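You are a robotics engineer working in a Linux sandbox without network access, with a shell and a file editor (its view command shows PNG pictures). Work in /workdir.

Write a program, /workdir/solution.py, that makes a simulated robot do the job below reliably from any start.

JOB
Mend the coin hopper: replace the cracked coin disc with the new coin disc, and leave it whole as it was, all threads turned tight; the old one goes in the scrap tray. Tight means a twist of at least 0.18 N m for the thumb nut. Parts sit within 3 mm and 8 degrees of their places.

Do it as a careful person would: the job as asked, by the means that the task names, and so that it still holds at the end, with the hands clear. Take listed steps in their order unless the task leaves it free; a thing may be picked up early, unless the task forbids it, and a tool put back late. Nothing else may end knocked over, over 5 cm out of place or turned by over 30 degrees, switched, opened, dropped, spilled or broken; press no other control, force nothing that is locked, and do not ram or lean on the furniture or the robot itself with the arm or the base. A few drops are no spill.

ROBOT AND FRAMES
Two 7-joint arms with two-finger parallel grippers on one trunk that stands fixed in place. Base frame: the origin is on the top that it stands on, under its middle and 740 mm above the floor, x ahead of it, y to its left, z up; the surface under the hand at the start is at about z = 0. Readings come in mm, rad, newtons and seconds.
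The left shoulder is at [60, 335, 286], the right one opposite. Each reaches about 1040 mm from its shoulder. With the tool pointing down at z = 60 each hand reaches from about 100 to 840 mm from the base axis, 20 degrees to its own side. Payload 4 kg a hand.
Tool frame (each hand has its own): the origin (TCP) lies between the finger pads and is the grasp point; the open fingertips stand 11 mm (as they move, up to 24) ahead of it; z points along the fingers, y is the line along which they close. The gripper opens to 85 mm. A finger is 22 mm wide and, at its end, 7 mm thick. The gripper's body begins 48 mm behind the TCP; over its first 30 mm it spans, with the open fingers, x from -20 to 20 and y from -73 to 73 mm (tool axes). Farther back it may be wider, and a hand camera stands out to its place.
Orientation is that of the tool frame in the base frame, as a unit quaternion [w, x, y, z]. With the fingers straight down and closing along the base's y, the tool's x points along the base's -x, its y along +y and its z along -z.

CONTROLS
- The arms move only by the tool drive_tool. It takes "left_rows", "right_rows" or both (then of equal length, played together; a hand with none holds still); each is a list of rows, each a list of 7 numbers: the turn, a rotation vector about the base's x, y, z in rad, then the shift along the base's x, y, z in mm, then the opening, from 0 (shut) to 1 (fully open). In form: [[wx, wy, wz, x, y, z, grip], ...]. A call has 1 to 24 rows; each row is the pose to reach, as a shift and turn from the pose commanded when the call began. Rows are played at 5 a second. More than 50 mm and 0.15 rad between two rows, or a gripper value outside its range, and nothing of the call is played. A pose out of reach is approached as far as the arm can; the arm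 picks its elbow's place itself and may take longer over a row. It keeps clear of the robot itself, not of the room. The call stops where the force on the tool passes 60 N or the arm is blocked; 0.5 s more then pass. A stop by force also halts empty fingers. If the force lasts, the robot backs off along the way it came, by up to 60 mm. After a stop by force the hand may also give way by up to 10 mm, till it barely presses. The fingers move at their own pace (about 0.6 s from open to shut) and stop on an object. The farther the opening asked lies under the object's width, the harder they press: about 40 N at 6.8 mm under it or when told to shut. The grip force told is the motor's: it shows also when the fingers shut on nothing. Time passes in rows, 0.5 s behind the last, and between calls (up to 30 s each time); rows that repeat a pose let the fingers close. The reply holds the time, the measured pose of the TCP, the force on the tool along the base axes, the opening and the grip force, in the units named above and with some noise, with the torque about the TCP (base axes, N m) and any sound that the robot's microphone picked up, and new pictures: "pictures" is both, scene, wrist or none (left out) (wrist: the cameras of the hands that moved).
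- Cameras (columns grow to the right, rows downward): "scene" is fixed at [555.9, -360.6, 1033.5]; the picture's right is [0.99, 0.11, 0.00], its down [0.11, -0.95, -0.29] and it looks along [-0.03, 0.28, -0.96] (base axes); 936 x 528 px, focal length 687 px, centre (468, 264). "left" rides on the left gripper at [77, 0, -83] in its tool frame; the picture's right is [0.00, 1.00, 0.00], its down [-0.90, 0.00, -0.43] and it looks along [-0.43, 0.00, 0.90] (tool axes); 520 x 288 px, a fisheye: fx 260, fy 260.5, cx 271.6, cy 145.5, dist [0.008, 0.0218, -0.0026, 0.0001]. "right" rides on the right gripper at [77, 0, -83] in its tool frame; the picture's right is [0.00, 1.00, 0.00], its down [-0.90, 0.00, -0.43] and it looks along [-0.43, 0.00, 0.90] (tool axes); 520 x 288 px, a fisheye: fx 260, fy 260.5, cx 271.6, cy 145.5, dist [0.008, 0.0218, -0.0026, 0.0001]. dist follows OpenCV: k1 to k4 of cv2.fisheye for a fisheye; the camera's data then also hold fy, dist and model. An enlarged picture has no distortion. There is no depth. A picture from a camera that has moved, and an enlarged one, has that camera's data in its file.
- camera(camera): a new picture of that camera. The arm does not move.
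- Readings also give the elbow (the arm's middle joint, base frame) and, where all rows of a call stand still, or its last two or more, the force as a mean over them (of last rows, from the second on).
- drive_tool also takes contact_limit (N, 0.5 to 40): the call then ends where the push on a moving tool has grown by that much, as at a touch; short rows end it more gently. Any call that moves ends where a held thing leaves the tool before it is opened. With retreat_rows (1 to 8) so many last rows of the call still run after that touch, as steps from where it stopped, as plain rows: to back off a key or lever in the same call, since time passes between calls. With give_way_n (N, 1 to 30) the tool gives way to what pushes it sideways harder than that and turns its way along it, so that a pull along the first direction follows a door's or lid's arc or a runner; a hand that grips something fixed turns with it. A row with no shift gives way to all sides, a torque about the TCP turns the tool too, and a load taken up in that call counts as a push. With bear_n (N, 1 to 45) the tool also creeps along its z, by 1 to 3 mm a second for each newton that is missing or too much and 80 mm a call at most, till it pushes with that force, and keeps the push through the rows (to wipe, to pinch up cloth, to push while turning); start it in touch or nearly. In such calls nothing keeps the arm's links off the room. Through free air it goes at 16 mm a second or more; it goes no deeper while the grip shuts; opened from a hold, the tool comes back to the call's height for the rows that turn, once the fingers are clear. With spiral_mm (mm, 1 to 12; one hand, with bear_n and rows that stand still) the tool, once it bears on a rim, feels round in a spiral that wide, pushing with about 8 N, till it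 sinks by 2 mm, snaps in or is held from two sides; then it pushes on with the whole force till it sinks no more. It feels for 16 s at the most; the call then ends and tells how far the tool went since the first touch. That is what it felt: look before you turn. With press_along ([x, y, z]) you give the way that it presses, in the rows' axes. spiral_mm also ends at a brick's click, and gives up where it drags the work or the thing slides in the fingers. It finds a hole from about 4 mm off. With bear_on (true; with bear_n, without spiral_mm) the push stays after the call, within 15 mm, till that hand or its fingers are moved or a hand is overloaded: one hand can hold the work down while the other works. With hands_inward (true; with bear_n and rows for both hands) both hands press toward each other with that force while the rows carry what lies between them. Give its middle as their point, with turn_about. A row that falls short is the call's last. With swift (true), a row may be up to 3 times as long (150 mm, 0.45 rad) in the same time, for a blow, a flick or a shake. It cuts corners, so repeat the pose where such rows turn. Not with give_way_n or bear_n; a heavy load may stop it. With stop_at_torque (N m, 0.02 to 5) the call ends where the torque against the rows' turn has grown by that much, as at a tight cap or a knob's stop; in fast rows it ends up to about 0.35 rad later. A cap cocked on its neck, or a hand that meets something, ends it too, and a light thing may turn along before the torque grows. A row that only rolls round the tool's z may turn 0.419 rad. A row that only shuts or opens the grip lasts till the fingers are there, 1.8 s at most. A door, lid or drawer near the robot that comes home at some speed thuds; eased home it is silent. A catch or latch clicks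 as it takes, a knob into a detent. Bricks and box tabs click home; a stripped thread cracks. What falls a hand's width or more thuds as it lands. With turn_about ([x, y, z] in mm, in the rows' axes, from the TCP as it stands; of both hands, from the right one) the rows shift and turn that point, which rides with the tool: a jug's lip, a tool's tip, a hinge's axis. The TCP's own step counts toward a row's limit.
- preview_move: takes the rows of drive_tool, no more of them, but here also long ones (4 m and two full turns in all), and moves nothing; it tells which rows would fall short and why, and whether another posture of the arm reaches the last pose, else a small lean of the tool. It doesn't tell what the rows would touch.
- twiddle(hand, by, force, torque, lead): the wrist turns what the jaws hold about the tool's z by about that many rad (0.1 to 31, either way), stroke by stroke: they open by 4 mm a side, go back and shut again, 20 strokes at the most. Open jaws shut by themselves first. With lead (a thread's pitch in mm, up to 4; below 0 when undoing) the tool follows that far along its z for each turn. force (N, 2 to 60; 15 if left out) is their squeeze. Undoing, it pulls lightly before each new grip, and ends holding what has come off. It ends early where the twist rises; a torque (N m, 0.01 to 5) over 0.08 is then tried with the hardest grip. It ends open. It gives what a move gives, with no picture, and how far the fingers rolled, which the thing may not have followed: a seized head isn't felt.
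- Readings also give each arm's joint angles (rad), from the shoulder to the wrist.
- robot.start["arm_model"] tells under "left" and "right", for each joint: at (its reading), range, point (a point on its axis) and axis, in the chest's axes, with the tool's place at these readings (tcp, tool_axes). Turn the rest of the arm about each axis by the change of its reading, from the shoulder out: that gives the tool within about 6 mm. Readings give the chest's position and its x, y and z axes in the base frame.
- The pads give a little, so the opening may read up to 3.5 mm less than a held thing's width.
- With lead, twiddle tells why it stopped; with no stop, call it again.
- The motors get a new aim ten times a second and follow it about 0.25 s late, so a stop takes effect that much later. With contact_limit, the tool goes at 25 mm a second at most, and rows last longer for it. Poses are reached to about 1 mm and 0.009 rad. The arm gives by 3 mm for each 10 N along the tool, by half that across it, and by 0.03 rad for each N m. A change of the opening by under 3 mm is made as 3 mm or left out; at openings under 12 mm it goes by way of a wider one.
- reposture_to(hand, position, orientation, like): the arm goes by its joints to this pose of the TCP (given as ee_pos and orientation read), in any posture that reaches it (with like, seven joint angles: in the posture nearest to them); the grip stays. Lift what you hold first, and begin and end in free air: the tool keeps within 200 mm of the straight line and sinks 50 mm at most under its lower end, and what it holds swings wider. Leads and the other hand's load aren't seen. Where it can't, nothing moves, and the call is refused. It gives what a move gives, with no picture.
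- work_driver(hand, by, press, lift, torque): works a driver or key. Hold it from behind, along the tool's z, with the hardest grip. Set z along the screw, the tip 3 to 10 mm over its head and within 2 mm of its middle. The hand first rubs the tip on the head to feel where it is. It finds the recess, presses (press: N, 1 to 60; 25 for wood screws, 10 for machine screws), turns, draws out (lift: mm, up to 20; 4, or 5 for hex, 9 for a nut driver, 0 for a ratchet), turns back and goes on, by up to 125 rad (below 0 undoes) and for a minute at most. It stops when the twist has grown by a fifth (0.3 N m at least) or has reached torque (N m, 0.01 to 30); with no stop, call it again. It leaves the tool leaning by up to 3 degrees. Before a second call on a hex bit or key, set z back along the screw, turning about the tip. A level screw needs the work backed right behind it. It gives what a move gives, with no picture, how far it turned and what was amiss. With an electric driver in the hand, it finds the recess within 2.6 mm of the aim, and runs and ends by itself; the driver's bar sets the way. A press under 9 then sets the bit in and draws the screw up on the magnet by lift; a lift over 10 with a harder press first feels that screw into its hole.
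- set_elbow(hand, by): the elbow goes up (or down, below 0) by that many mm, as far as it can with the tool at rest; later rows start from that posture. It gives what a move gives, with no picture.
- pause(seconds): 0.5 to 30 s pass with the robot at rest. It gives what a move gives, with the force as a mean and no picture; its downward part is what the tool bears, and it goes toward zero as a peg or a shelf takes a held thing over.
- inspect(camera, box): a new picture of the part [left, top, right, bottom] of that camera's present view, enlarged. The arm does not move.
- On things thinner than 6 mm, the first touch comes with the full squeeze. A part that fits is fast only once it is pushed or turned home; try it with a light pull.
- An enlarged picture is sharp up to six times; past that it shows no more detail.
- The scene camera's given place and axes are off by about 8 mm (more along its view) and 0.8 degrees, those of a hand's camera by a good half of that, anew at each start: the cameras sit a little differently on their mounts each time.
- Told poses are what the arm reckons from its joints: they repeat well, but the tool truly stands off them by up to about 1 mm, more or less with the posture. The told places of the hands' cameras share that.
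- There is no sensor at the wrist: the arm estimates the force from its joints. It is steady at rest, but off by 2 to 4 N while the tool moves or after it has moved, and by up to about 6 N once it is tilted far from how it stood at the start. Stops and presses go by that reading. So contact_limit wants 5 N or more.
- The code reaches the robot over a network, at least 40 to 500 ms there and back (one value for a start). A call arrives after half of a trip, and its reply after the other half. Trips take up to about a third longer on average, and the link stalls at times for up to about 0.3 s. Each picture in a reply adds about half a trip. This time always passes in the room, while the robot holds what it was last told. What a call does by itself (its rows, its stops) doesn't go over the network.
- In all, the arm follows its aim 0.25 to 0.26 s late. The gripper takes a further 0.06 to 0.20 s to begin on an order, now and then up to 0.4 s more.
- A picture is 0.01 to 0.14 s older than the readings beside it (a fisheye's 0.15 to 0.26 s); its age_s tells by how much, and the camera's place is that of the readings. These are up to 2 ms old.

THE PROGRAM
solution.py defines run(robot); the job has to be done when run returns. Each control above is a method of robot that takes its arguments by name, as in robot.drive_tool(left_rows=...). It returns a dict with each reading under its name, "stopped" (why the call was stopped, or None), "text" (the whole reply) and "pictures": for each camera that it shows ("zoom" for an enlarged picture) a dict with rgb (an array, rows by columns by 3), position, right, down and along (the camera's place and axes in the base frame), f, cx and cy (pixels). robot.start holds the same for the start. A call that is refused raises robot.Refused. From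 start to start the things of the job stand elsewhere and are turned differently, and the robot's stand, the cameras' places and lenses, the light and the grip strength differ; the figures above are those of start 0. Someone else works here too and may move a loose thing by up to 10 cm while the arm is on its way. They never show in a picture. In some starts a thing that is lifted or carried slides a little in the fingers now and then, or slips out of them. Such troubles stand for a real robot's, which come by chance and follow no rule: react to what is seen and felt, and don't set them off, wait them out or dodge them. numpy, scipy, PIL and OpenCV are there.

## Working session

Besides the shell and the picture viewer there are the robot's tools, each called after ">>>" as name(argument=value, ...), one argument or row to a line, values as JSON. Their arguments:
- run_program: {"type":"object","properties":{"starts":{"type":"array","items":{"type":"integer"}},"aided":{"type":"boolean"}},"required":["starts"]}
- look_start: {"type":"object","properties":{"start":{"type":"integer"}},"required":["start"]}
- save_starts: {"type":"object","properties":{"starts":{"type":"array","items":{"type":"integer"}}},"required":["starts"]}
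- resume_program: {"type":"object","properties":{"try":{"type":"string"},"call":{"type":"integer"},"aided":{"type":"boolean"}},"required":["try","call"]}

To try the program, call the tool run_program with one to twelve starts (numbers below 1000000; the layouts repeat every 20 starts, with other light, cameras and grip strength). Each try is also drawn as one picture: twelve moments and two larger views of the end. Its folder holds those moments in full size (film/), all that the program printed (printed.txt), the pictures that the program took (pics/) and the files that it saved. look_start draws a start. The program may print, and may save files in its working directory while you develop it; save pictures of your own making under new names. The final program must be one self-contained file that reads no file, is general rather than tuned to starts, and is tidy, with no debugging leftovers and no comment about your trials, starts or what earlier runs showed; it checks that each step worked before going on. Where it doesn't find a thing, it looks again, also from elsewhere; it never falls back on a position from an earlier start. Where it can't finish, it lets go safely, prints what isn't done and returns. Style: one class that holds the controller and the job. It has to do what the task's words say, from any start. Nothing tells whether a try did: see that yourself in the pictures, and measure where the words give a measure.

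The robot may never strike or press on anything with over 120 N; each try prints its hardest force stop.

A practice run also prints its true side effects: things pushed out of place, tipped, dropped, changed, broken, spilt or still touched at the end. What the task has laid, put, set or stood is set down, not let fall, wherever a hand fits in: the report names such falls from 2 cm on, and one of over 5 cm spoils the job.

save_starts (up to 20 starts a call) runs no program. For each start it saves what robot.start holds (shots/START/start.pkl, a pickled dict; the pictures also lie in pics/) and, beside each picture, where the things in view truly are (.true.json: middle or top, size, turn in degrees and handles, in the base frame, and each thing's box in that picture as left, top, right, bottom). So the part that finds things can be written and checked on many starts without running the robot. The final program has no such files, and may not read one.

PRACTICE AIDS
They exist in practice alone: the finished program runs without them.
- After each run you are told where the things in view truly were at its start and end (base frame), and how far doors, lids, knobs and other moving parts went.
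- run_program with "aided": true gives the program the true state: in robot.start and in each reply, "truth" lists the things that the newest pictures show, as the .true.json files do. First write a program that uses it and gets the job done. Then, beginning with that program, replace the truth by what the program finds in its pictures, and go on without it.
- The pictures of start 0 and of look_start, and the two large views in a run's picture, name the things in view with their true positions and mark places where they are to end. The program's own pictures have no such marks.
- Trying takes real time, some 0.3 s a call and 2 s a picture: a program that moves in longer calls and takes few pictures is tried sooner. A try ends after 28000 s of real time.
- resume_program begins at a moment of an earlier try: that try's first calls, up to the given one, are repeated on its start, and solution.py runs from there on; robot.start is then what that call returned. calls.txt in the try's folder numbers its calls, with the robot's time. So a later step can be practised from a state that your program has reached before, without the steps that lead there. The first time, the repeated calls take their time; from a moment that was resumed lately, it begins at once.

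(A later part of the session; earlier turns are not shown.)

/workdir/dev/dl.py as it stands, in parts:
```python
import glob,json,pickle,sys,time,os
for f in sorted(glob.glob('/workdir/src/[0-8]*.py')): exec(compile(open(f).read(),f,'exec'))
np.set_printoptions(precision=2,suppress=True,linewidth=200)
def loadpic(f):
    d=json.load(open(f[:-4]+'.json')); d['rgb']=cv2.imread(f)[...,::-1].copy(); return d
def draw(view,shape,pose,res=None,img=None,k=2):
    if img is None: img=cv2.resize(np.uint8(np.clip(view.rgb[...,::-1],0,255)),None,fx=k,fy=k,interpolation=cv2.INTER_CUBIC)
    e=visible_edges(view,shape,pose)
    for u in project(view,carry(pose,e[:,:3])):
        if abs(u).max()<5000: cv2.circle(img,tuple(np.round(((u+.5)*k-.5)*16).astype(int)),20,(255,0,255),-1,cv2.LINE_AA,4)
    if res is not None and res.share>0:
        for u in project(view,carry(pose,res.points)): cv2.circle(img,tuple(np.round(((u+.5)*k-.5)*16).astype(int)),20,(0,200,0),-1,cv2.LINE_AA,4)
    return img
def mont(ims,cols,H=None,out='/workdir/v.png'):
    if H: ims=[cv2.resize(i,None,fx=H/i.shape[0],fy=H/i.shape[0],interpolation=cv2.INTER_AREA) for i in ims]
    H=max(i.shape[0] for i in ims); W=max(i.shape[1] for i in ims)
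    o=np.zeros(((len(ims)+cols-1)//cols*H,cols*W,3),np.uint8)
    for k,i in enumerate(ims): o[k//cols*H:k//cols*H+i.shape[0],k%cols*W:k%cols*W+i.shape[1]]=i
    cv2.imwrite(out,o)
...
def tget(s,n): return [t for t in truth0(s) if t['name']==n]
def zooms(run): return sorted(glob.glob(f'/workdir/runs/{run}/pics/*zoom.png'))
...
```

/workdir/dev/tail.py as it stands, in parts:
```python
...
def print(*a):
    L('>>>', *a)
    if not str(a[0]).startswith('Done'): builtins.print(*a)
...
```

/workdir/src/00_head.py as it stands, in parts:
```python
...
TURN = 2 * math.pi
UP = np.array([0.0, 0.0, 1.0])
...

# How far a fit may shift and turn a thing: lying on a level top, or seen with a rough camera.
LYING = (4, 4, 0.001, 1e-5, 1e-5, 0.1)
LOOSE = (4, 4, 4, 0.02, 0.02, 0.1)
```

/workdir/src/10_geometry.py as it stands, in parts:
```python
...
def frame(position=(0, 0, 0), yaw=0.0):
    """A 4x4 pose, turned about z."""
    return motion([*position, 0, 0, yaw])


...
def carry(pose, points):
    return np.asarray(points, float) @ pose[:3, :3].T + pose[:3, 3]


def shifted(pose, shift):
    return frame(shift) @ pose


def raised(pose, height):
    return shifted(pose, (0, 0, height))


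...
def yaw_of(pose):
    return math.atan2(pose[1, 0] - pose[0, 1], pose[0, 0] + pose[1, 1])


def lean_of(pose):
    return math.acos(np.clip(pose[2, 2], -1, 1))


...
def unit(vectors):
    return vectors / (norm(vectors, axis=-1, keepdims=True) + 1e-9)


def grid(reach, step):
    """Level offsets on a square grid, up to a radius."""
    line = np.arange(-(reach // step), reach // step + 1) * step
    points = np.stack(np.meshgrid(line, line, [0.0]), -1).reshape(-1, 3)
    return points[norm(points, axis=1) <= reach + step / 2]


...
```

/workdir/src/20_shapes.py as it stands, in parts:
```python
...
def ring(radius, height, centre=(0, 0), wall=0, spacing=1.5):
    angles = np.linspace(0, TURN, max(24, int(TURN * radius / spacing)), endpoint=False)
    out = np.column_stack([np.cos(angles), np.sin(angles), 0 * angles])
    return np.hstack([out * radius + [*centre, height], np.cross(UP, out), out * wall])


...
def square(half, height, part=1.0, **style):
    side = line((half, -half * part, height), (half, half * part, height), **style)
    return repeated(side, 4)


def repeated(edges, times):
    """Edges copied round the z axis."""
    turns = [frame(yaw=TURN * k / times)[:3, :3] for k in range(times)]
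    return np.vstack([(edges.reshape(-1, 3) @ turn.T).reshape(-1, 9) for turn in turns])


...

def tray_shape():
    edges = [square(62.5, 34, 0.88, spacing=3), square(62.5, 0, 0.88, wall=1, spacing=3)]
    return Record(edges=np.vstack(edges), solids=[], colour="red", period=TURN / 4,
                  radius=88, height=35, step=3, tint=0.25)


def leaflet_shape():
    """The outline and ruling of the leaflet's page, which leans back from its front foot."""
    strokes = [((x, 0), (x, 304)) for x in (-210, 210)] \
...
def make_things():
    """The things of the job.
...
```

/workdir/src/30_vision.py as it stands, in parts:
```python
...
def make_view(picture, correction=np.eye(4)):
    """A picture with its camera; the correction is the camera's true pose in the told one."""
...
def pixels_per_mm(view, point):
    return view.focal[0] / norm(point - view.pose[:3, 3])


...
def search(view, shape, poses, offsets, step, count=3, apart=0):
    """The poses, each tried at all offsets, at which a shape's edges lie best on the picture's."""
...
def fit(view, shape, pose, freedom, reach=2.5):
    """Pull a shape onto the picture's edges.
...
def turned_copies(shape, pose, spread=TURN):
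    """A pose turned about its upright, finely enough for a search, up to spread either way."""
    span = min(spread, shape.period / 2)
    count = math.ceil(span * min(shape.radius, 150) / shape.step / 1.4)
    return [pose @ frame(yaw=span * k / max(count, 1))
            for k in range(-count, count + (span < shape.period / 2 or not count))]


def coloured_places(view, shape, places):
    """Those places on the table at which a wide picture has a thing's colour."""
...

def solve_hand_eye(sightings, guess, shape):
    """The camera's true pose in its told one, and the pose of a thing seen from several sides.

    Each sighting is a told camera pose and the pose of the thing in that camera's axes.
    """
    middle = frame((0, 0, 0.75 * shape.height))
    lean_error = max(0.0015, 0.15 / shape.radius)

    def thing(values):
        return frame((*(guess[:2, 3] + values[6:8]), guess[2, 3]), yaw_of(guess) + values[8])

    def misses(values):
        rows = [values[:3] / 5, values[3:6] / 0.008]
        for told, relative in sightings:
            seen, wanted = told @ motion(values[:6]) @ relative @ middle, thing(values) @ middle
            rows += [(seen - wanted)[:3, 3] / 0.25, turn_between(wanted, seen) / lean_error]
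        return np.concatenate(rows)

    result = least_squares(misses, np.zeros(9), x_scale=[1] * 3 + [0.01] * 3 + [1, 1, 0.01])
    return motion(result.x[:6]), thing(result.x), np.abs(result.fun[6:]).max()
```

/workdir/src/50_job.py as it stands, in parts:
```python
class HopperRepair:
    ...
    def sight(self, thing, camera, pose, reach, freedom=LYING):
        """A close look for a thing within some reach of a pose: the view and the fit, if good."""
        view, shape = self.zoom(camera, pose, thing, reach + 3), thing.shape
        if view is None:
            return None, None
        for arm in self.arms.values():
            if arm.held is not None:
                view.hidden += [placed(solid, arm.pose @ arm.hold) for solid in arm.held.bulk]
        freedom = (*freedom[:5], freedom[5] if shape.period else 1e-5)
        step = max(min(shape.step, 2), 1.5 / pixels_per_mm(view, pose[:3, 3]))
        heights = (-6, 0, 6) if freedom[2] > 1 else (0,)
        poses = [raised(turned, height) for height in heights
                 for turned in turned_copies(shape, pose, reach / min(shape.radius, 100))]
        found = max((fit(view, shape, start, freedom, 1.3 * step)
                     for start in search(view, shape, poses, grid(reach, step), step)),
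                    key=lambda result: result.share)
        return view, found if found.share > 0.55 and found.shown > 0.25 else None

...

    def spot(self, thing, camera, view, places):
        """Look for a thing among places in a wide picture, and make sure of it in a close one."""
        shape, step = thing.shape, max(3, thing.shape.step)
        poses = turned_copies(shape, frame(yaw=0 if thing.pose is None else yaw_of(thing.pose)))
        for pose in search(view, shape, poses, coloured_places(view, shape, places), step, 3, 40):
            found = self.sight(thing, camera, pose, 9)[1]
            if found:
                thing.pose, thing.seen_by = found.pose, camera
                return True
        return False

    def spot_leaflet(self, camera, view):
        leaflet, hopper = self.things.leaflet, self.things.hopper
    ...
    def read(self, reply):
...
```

```bash
cd /workdir && awk '/^462 /{f=1} f{print}' runs/014_start1/log.txt | cut -c1-190 | sed 's/_run_code\///' | grep -v follow | grep -v "swing_back" | grep -v pause | awk 'NR<22 || NR>48' | head -90
```

```text
   TWIST -0.09
466 797s l put_on/tighten/stroke 10  [487.9 -20.3  91.6] r-1.60 l0.01 sw-0.76 e [ 0.2 -0.7  1. ] F [-1.9, 0.3, 2.5] Tz 0.02 w 28.1 g 20.8 
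468 800s l tighten/twist_borne/set_jaws 1  [487.9 -20.2  90.2] r-1.60 l0.00 sw-0.76 e [ 0.   0.1 -1.4] F [-0.7, -0.5, -0.2] Tz 0.13 w 35.1 g 0.0 
   TWIST -0.11
473 810s l put_on/tighten/stroke 10  [488.8 -19.4  92.8] r-1.60 l0.00 sw-1.07 e [1.3 0.4 1.6] F [-0.2, 1.8, 1.5] Tz 0.13 w 28.1 g 20.6 
475 813s l tighten/twist_borne/set_jaws 1  [487.3 -20.   91.2] r-1.60 l0.01 sw-1.07 e [-1.4 -0.6 -1.6] F [-0.2, 0.7, -0.7] Tz 0.03 w 35.1 g 0.0 
   TWIST 0.09
481 822s l put_on/tighten/stroke 3  [487.7 -20.1  91.6] r0.31 l0.00 sw0.09 e [ 0.2 -0.9  0.1] F [-0.7, -0.7, 0.4] Tz 0.43 w 27.5 g 40.3 
483 825s l tighten/twist_borne/set_jaws 1  [487.6 -20.   91.5] r0.30 l0.00 sw0.09 e [0. 0. 0.] F [-0.7, 0.4, 0.4] Tz 0.0 w 35.6 g 0.0 
   TWIST 0.37
485 828s l put_on/tighten/slide 2  [487.7 -19.8 136.5] r0.30 l0.00 sw0.09 e [0.1 0.2 0. ] F [0.9, 0.0, -0.5] Tz -0.01 w 35.6 g 0.1 
486 inspect {'camera': 'left', 'box': [237, 117, 303, 177]} measure/sight/zoom pic 76
   SIGHT first thumb nut share 0.99/1.00 cpu 0.1 [488.  -19.7  57.1] 0.0 lean 0.1 err [-0.   0.3 -1.4] yaw -0.0 tilt 0
>>> Done: fit the first thumb nut.
490 inspect {'camera': 'left', 'box': [222, 103, 318, 190]} measure/sight/zoom pic 77
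   SIGHT second thumb nut share 0.99/1.00 cpu 0.1 [ 310.7 -170.4    0. ] -63.8 lean 0.0 err [-0.3 -0.4 -0.5] yaw -0.0 tilt 0
491 833s l take/descend/slide 2  [ 311.  -170.4   61.7] r0.00 l0.00 sw-0.05 e [ 0.3 -0.   0.2] F [-0.1, -1.3, -0.3] Tz -0.01 w 35.6 g 0.0 
492 835s l take/descend/slide 6 {'contact_limit': 8} [ 310.3 -170.4   33.7] r-0.01 l0.00 sw-0.03 e [-0.4 -0.   0.2] F [-0.2, -0.1, 0.0] Tz 0.21 w 35.6 g 0.0 
493 836s l put_on/take/set_jaws 1  [ 310.3 -170.4   33.7] r-0.01 l0.00 sw-0.03 e [0. 0. 0.] F [-0.2, -0.2, 0.1] Tz 0.18 w 26.5 g 40.0 
494 837s l put_on/take/slide 2  [ 310.5 -170.7   59. ] r-0.01 l0.00 sw-0.03 e [ 0.2 -0.3  0.3] F [-0.7, 1.1, -0.8] Tz -0.11 w 26.5 g 40.5 
498 842s l put_on/start_nut/stroke 6  [311.8 -20.7 121.1] r1.60 l0.01 sw0.78 e [ 0.5 -0.5 -0.2] F [0.1, -0.8, -2.0] Tz 0.19 w 26.5 g 40.8 
550 956s l tighten/twist_borne/set_jaws 1  [311.7 -20.2  91.6] r-1.61 l0.01 sw-0.86 e [0.1 0.  0. ] F [-1.1, 0.3, -2.0] Tz 0.02 w 35.1 g 0.1 
   TWIST 0.16
554 963s l put_on/tighten/stroke 3  [311.6 -19.7  91.5] r0.30 l0.00 sw0.21 e [-0.5 -0.2  0.1] F [0.5, -1.6, -0.2] Tz 0.05 w 26.7 g 40.9 
556 965s l tighten/twist_borne/set_jaws 1  [311.6 -19.6  91.4] r0.30 l0.00 sw0.21 e [ 0.   0.1 -0.1] F [0.3, 0.3, -0.2] Tz 0.12 w 34.8 g 0.0 
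   TWIST 0.08
558 968s l put_on/tighten/stroke 3  [311.6 -19.6  91.5] r0.10 l0.00 sw0.18 e [0.  0.1 0. ] F [0.1, -0.6, -0.7] Tz 0.25 w 27.5 g 40.4 
560 970s l tighten/twist_borne/set_jaws 1  [311.6 -19.6  91.4] r0.09 l0.00 sw0.17 e [0. 0. 0.] F [-0.1, -0.4, -0.6] Tz 0.0 w 35.6 g 0.0 
   TWIST 0.2
562 973s l put_on/tighten/stroke 3  [311.7 -19.5  91.4] r-0.09 l0.00 sw0.14 e [0.1 0.1 0. ] F [-0.4, -1.4, 0.4] Tz 0.35 w 27.5 g 40.2 
564 976s l tighten/twist_borne/set_jaws 1  [311.7 -19.5  91.3] r-0.11 l0.00 sw0.14 e [0. 0. 0.] F [-0.4, -1.1, 0.2] Tz 0.0 w 35.6 g 0.0 
   TWIST 0.34
566 978s l put_on/tighten/slide 2  [311.4 -19.3 137.4] r-0.11 l0.01 sw0.13 e [-0.3  0.2  1.1] F [0.2, 0.6, -1.0] Tz 0.05 w 35.6 g 0.0 
567 inspect {'camera': 'left', 'box': [237, 116, 302, 175]} measure/sight/zoom pic 79
   SIGHT second thumb nut share 0.96/1.00 cpu 0.1 [311.7 -19.3  56.4] -0.0 lean 0.1 err [-0.3  0.7 -2.1] yaw -0.0 tilt 0
>>> Done: fit the second thumb nut.
>>> Done: clear the hands.
>>> The hopper is mended.
```

```bash
cd /workdir && cp -r src /tmp/src_014 && cat > /tmp/e1.py <<'EOF'
import re
def sub(path, old, new, count=1):
    s=open(path).read()
    assert s.count(old)>=1, (path, old)
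    assert count!=1 or s.count(old)==1, ('multi', path, old)
    open(path,'w').write(s.replace(old,new))
def method(name, new, path='/workdir/src/50_job.py'):
    s=open(path).read()
    m=re.search(r'^    def %s\(.*?(?=^    def |^    @static|^    # -----|^def |\Z)'%name, s, re.S|re.M)
    assert m, name
    body=new.strip('\n')+'\n\n' if new.strip() else ''
    if s[m.end():].startswith('def '): body+='\n'
    open(path,'w').write(s[:m.start()]+body+s[m.end():])
def function(name, new, path):
    s=open(path).read()
    m=re.search(r'^def %s\(.*?(?=^def |^# -----|^class |\Z)'%name, s, re.S|re.M)
    assert m, name
    body=(new.strip('\n')+('\n\n\n' if m.end()<len(s) else '\n')) if new.strip() else ''
    open(path,'w').write(s[:m.start()]+body+s[m.end():])
H,G,S,V,A,J=['/workdir/src/'+n+'.py' for n in ('00_head','10_geometry','20_shapes','30_vision','40_arm','50_job')]
EOF
cp /tmp/e1.py dev/ed.py
cat > /tmp/e2.py <<'EOF'
exec(open('/workdir/dev/ed.py').read())
sub(H,'''# How far a fit may shift and turn a thing: lying on a level top, or seen with a rough camera.
LYING = (4, 4, 0.001, 1e-5, 1e-5, 0.1)
LOOSE = (4, 4, 4, 0.02, 0.02, 0.1)''','''# How far a fit may shift and turn a thing: lying level, anyhow, or seen with a rough camera.
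LYING = (4, 4, 0.001, 1e-5, 1e-5, 0.1)
LOOSE = (4, 4, 4, 0.02, 0.02, 0.1)
ROUGH = (4, 4, 15, 0.02, 0.02, 0.1)''')
function('tray_shape','''
def tray_shape():
    corner = ring(10, 35, (52.3, 52.3), spacing=2.5)
    edges = [square(62.3, 35, 0.84, spacing=3), square(59.7, 35, 0.85, spacing=4),
             square(62.3, 0, 0.84, wall=1, spacing=4), repeated(corner[1:len(corner) // 4], 4)]
    return Record(edges=np.vstack(edges), solids=[], colour="red", period=TURN / 4,
                  radius=88, height=35, step=3, tint=0.25)
''',S)
sub(V,'''def solve_hand_eye(''','''def grounded(view, shape, pose):
    """A pose slid along the line of sight till it lies level on the table."""
    camera, middle = view.pose[:3, 3], carry(pose, 0.7 * shape.height * UP)
    share = (camera[2] - 0.7 * shape.height) / (camera[2] - middle[2])
    return frame((*(camera + share * (middle - camera))[:2], 0), yaw_of(pose))


def solve_hand_eye(''')
method('spot','''
    def spot(self, thing, camera, view, places):
        """Look for a thing among places in a wide picture, and make sure of it in a close one."""
        shape, step = thing.shape, max(3, thing.shape.step)
        poses = turned_copies(shape, frame(yaw=0 if thing.pose is None else yaw_of(thing.pose)))
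        for pose in search(view, shape, poses, coloured_places(view, shape, places), step, 3, 40):
            close, found = self.sight(thing, camera, pose, 9, ROUGH)
            if found:
                thing.pose, thing.seen_by, thing.lost = grounded(close, shape, found.pose), camera, False
                return True
        return False
''')
EOF
python3 /tmp/e2.py && cat > dev/t9.py <<'EOF'
exec(open('/workdir/dev/dl.py').read())
T=make_things()
ims=[]
for run,s in (('014_start0',0),('014_start1',1)):
    log=open(f'/workdir/runs/{run}/log.txt').read().split('\n')
    pics=[(l,log[i+1]) for i,l in enumerate(log) if ' pic ' in l and 'camera' in l]
    for (l,n),f in zip([p for p in pics if 'inspect' in p[0]][:60],zooms(run)):
        if not os.path.exists(f): continue
        if 'scrap' not in n and 'spot/' not in l: continue
        th={'hopper':T.hopper,'new':T.new,'scrap':T.tray}[n.split()[1]]
        t=tget(s,{'hopper':'hopper bowl','new':'coin disc','scrap':'scrap'}[n.split()[1]])[0]
        v=make_view(loadpic(f)); P=frame((*t.get('centre',t.get('top'))[:2],0),math.radians(t['yaw']))
        ax=v.pose[:3,:3]@np.r_[(np.array(v.rgb.shape[1::-1])/2-v.centre)/v.focal,1]; c=v.pose[:3,3]+ax*((th.shape.height*.6-v.pose[2,3])/ax[2])
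        far=norm((c-P[:3,3])[:2])>25 and 'measure' not in l
        if far: P=frame((*c[:2],0),0)
        ps=[raised(p,h) for h in (-6,0,6) for p in turned_copies(th.shape,P,7 if far else .1)]
        r=max([fit(v,th.shape,p,ROUGH,2.6) for p in search(v,th.shape,ps,grid(9 if far else 24,2),2)],key=lambda r:r.share)
        print(run,os.path.basename(f),l.split()[3],n.split()[1],n.split('share')[1][:10],'WRONG' if far else '',f'{r.share:.2f}/{r.shown:.2f} z {r.pose[2,3]:.0f} lean {math.degrees(lean_of(r.pose)):.1f}',(grounded(v,th.shape,r.pose)-P)[:2,3],round(pixels_per_mm(v,P[:3,3]),1))
        if th is T.tray and not far: ims.append(draw(v,th.shape,r.pose,r,k=1))
mont(ims[:6],3,420)
EOF
python3 dev/t9.py
```

```text
014_start0 002_zoom.png 'scene', hopper  0.27/0.82  0.85/0.82 z 16 lean 0.3 [-1.12 10.03] 3.3
014_start0 003_zoom.png 'scene', hopper  0.11/0.82 WRONG 0.12/0.83 z -0 lean 0.4 [  5.77 -10.39] 3.3
014_start0 004_zoom.png 'scene', hopper  0.15/0.83 WRONG 0.18/0.83 z 9 lean 0.3 [-7.74  8.13] 3.3
014_start0 007_zoom.png 'left', hopper  0.56/0.79  0.92/0.79 z 2 lean 0.6 [3.17 2.86] 1.6
014_start0 010_zoom.png 'scene', new  0.39/0.85  0.91/0.85 z 13 lean 0.3 [2.06 7.18] 4.4
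014_start0 011_zoom.png 'scene', new  0.15/0.85 WRONG 0.25/0.85 z 9 lean 1.0 [-0.03  2.35] 4.4
014_start0 012_zoom.png 'scene', new  0.12/0.83 WRONG 0.14/0.83 z 6 lean 0.2 [-6.54 -0.53] 4.5
014_start0 013_zoom.png 'scene', scrap  0.51/0.75  0.61/0.86 z 6 lean 1.5 [ 3.74 10.95] 2.7
014_start0 015_zoom.png 'scene', scrap  0.15/0.75 WRONG 0.29/0.86 z 8 lean 1.0 [-3.52 11.2 ] 2.7
014_start0 016_zoom.png 'scene', scrap  0.17/0.75 WRONG 0.25/0.86 z 5 lean 1.0 [5.15 9.9 ] 2.7
014_start0 035_zoom.png 'left', new  0.89/0.83  0.92/0.83 z -2 lean 0.3 [ 3.07 -6.15] 2.4
014_start0 038_zoom.png 'scene', scrap  0.44/0.75  0.67/0.86 z 5 lean 1.6 [ 3.75 11.03] 2.7
014_start0 039_zoom.png 'scene', scrap  0.19/0.75 WRONG 0.29/0.86 z 8 lean 1.0 [-0.65 11.09] 2.8
014_start0 040_zoom.png 'scene', scrap  0.18/0.75 WRONG 0.23/0.86 z 4 lean 0.7 [9.   9.67] 2.7
014_start0 045_zoom.png 'left', scrap  0.65/0.71 WRONG 0.25/0.86 z -8 lean 0.7 [ -7.39 -10.61] 1.2
014_start0 253_zoom.png 'left', scrap  0.69/0.34  0.64/0.71 z -0 lean 0.5 [-3.64 -4.89] 1.7
014_start1 002_zoom.png 'scene', hopper  0.37/0.84  0.89/0.84 z -17 lean 0.4 [3.35 3.16] 2.9
014_start1 003_zoom.png 'scene', hopper  0.17/0.83 WRONG 0.18/0.83 z -5 lean 0.5 [-1.17  3.89] 2.5
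014_start1 004_zoom.png 'scene', hopper  0.19/0.86 WRONG 0.18/0.83 z 6 lean 0.4 [-2.37  9.78] 2.1
014_start1 007_zoom.png 'left', hopper  0.48/0.80 WRONG 0.16/0.80 z -6 lean 0.2 [7.08 7.28] 1.6
014_start1 008_zoom.png 'left', hopper  0.21/0.81 WRONG 0.19/0.80 z -7 lean 0.1 [-2.47  9.71] 1.6
014_start1 010_zoom.png 'left', hopper  0.15/0.80 WRONG 0.16/0.80 z -10 lean 0.3 [1.07 6.9 ] 2.0
014_start1 012_zoom.png 'right', hopper  0.62/0.79 WRONG 0.12/0.79 z -5 lean 0.3 [  5.71 -12.01] 1.4
014_start1 045_zoom.png 'scene', new  0.50/0.85  0.92/0.85 z -20 lean 0.6 [1.27 1.55] 4.9
014_start1 046_zoom.png 'scene', new  0.19/0.85 WRONG 0.30/0.85 z -18 lean 0.2 [1.25 3.67] 4.9
014_start1 047_zoom.png 'scene', new  0.11/0.83 WRONG 0.12/0.84 z 7 lean 0.2 [5.84 6.46] 4.9
014_start1 048_zoom.png 'scene', scrap  0.54/0.75  0.63/0.86 z 1 lean 0.6 [-4.48  0.87] 2.9
014_start1 049_zoom.png 'scene', scrap  0.25/0.74 WRONG 0.20/0.86 z -1 lean 0.2 [6.04 8.01] 3.0
014_start1 050_zoom.png 'scene', scrap  0.19/0.75 WRONG 0.24/0.86 z -16 lean 0.5 [-4.57 -8.34] 2.9
014_start1 068_zoom.png 'left', new  0.86/0.82  0.90/0.82 z -5 lean 0.1 [-5.53 -4.35] 4.3
014_start1 071_zoom.png 'left', scrap  0.35/0.75  0.31/0.86 z -7 lean 0.3 [-8.56 -1.99] 1.8
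014_start1 072_zoom.png 'left', scrap  0.35/0.75 WRONG 0.24/0.86 z 7 lean 0.5 [4.12 9.39] 2.0
014_start1 073_zoom.png 'left', scrap  0.37/0.75 WRONG 0.13/0.86 z 5 lean 0.2 [ 1.66 -6.78] 2.4
014_start1 075_zoom.png 'scene', scrap  0.57/0.75  0.65/0.86 z 1 lean 0.5 [-4.52  0.89] 2.9
014_start1 295_zoom.png 'left', scrap  0.86/0.33  0.59/0.71 z -6 lean 0.2 [ 5.84 -2.49] 1.8
014_start1 323_zoom.png 'left', scrap  1.00/0.30  0.54/0.71 z -7 lean 0.2 [ 5.88 -3.72] 1.9
```

View /workdir/v.png

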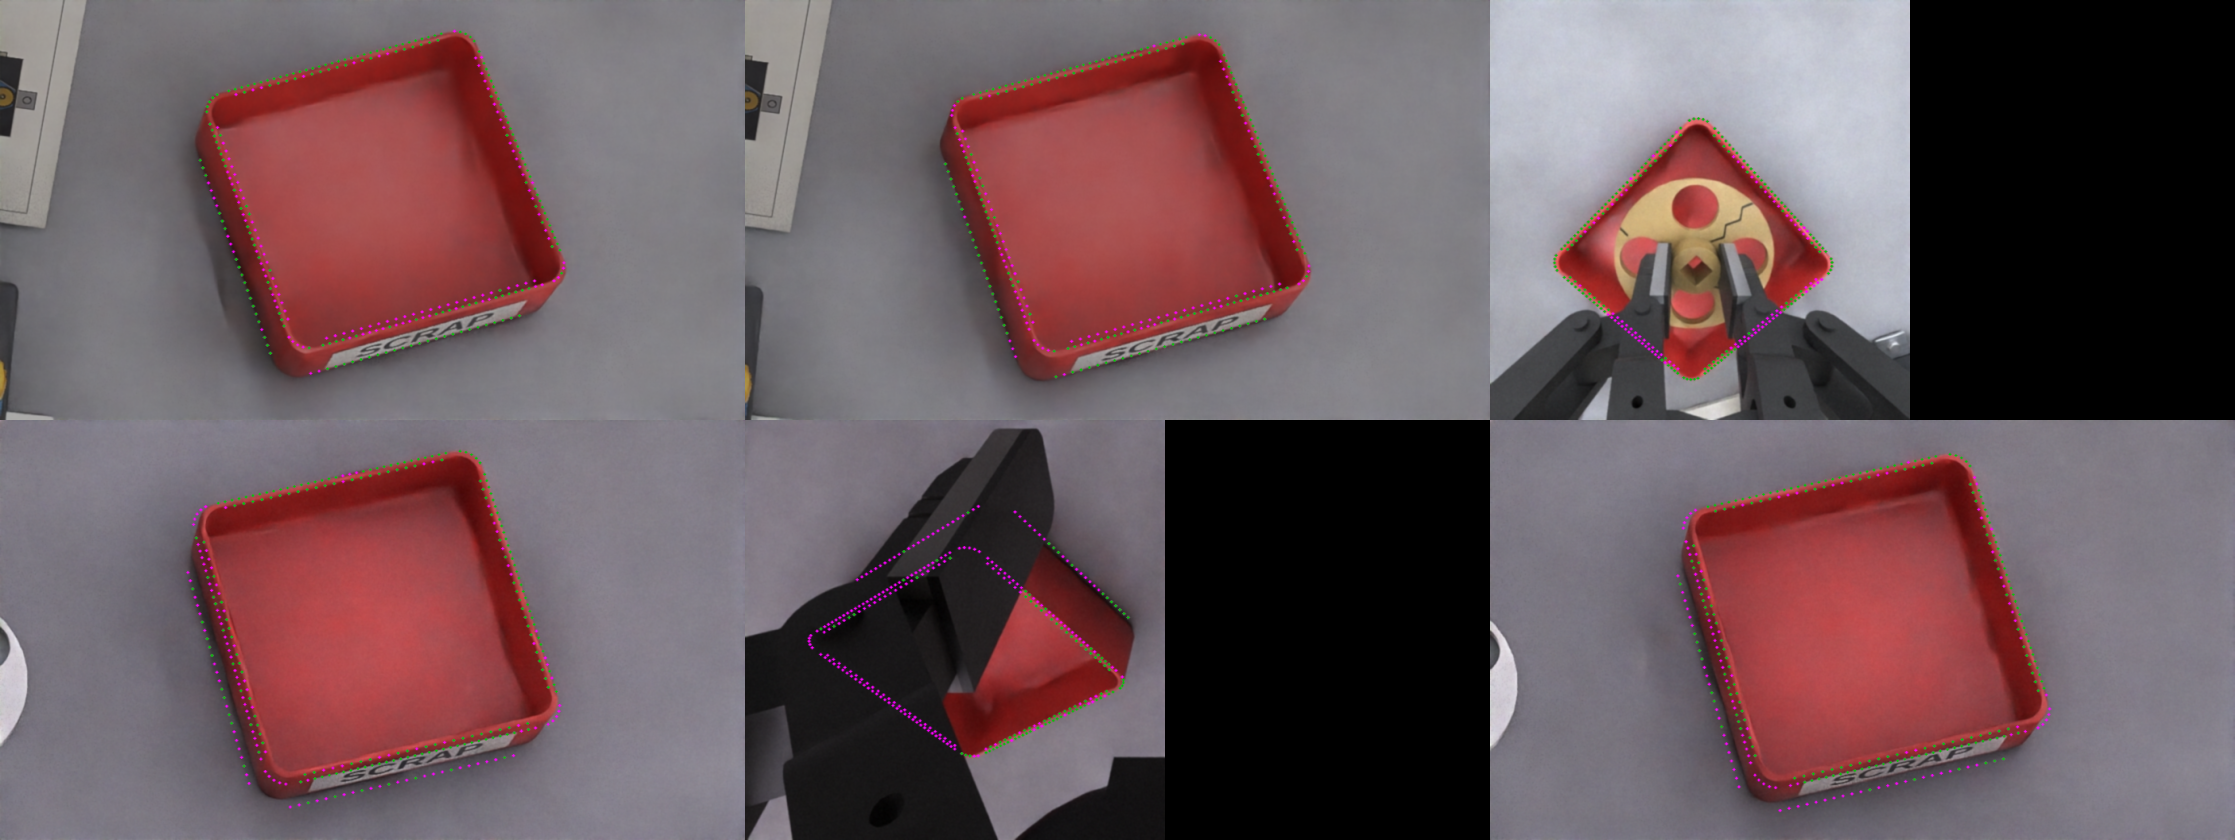

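```bash
cd /workdir && cat > /tmp/e2.py <<'EOF'
exec(open('/workdir/dev/ed.py').read())
sub(J,'''        heights = (-6, 0, 6) if freedom[2] > 1 else (0,)
        poses = [raised(turned, height) for height in heights
''','''        depths = 8 * np.arange(-round(freedom[2] / 5), round(freedom[2] / 5) + 1)
        poses = [shifted(turned, depth * unit((pose - view.pose)[:3, 3])) for depth in depths
''')
EOF
python3 /tmp/e2.py && sed -i 's/ps=\[raised(p,h) for h in (-6,0,6)/ps=[shifted(p,h*unit((P-v.pose)[:3,3])) for h in np.arange(-24,25,8)/' dev/t9.py && python3 dev/t9.py | grep -v WRONG;  python3 dev/t9.py | grep WRONG | awk '{print $7}' | sort | tail -3
```

```text
014_start0 002_zoom.png 'scene', hopper  0.27/0.82  0.84/0.82 z 17 lean 0.3 [-1.12 10.01] 3.3
014_start0 007_zoom.png 'left', hopper  0.56/0.79  0.91/0.79 z 2 lean 0.6 [3.16 2.87] 1.6
014_start0 010_zoom.png 'scene', new  0.39/0.85  0.90/0.85 z 14 lean 0.3 [2.06 7.18] 4.4
014_start0 013_zoom.png 'scene', scrap  0.51/0.75  0.64/0.86 z 13 lean 0.5 [ 4.01 10.06] 2.7
014_start0 035_zoom.png 'left', new  0.89/0.83  0.92/0.83 z -2 lean 0.3 [ 3.07 -6.15] 2.4
014_start0 038_zoom.png 'scene', scrap  0.44/0.75  0.63/0.86 z 14 lean 0.5 [3.96 9.95] 2.7
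014_start0 253_zoom.png 'left', scrap  0.69/0.34  0.64/0.71 z -0 lean 0.5 [-3.64 -4.89] 1.7
014_start1 002_zoom.png 'scene', hopper  0.37/0.84  0.89/0.84 z -17 lean 0.4 [3.35 3.17] 2.9
014_start1 045_zoom.png 'scene', new  0.50/0.85  0.92/0.85 z -21 lean 0.7 [1.27 1.55] 4.9
014_start1 048_zoom.png 'scene', scrap  0.54/0.75  0.69/0.86 z -21 lean 0.9 [-2.63  1.49] 2.9
014_start1 068_zoom.png 'left', new  0.86/0.82  0.90/0.82 z -5 lean 0.2 [-5.53 -4.35] 4.3
014_start1 071_zoom.png 'left', scrap  0.35/0.75  0.31/0.86 z -14 lean 0.2 [-9.16  0.03] 1.8
014_start1 075_zoom.png 'scene', scrap  0.57/0.75  0.73/0.86 z -20 lean 0.7 [-2.73  1.52] 2.9
014_start1 295_zoom.png 'left', scrap  0.86/0.33  0.60/0.71 z -6 lean 0.2 [ 5.84 -2.49] 1.8
014_start1 323_zoom.png 'left', scrap  1.00/0.30  0.52/0.71 z -7 lean 0.2 [ 5.88 -3.72] 1.9
0.25/0.86
0.26/0.86
0.29/0.86
```

```bash
cd /workdir && cat > /tmp/e2.py <<'EOF'
exec(open('/workdir/dev/ed.py').read())
function('tray_shape','''
def tray_shape():
    """The tray is of one colour: its rim shows well on the far sides, its foot on the near ones."""
    corner = ring(10, 35, (52.3, 52.3), wall=-1)
    edges = [square(62.3, 35, 0.84, wall=-1, spacing=3), square(59.7, 35, 0.85, wall=-1, spacing=6),
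             square(62.3, 0, 0.84, wall=1, spacing=2), repeated(corner[1:len(corner) // 4], 4)]
    return Record(edges=np.vstack(edges), solids=[], colour="red", period=TURN / 4,
                  radius=88, height=35, step=3, tint=0.25)
''',S)
EOF
python3 /tmp/e2.py && python3 dev/t9.py | grep scrap
```

```text
014_start0 013_zoom.png 'scene', scrap  0.51/0.75  0.81/0.50 z 6 lean 1.0 [ 3.8  10.96] 2.7
014_start0 015_zoom.png 'scene', scrap  0.15/0.75 WRONG 0.31/0.50 z 9 lean 0.1 [-2.39  8.96] 2.7
014_start0 016_zoom.png 'scene', scrap  0.17/0.75 WRONG 0.31/0.50 z 4 lean 0.2 [3.95 9.17] 2.7
014_start0 038_zoom.png 'scene', scrap  0.44/0.75  0.86/0.50 z 5 lean 0.8 [ 3.91 10.99] 2.7
014_start0 039_zoom.png 'scene', scrap  0.19/0.75 WRONG 0.33/0.50 z 9 lean 0.1 [0.24 9.52] 2.8
014_start0 040_zoom.png 'scene', scrap  0.18/0.75 WRONG 0.31/0.50 z 4 lean 0.1 [6.09 8.31] 2.7
014_start0 045_zoom.png 'left', scrap  0.65/0.71 WRONG 0.35/0.51 z -1 lean 0.2 [-7.96 -4.58] 1.2
014_start0 253_zoom.png 'left', scrap  0.69/0.34  0.68/0.53 z -0 lean 0.6 [-3.6  -4.91] 1.7
014_start1 048_zoom.png 'scene', scrap  0.54/0.75  0.85/0.51 z -29 lean 0.4 [-1.99  2.15] 2.9
014_start1 049_zoom.png 'scene', scrap  0.25/0.74 WRONG 0.24/0.50 z -25 lean 0.1 [3.94 1.15] 3.0
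014_start1 050_zoom.png 'scene', scrap  0.19/0.75 WRONG 0.31/0.51 z -26 lean 0.1 [-4.04 -8.52] 2.9
014_start1 071_zoom.png 'left', scrap  0.35/0.75  0.30/0.51 z -15 lean 0.1 [-9.37  0.37] 1.8
014_start1 072_zoom.png 'left', scrap  0.35/0.75 WRONG 0.17/0.51 z 15 lean 0.3 [8.51 4.21] 2.0
014_start1 073_zoom.png 'left', scrap  0.37/0.75 WRONG 0.14/0.51 z 5 lean 0.0 [-1.4  -8.84] 2.4
014_start1 075_zoom.png 'scene', scrap  0.57/0.75  0.84/0.51 z -28 lean 0.5 [-1.98  2.2 ] 2.9
014_start1 295_zoom.png 'left', scrap  0.86/0.33  0.59/0.53 z -6 lean 0.3 [ 5.8 -2.5] 1.8
014_start1 323_zoom.png 'left', scrap  1.00/0.30  0.50/0.53 z -23 lean 0.2 [  8.52 -11.71] 1.9
```

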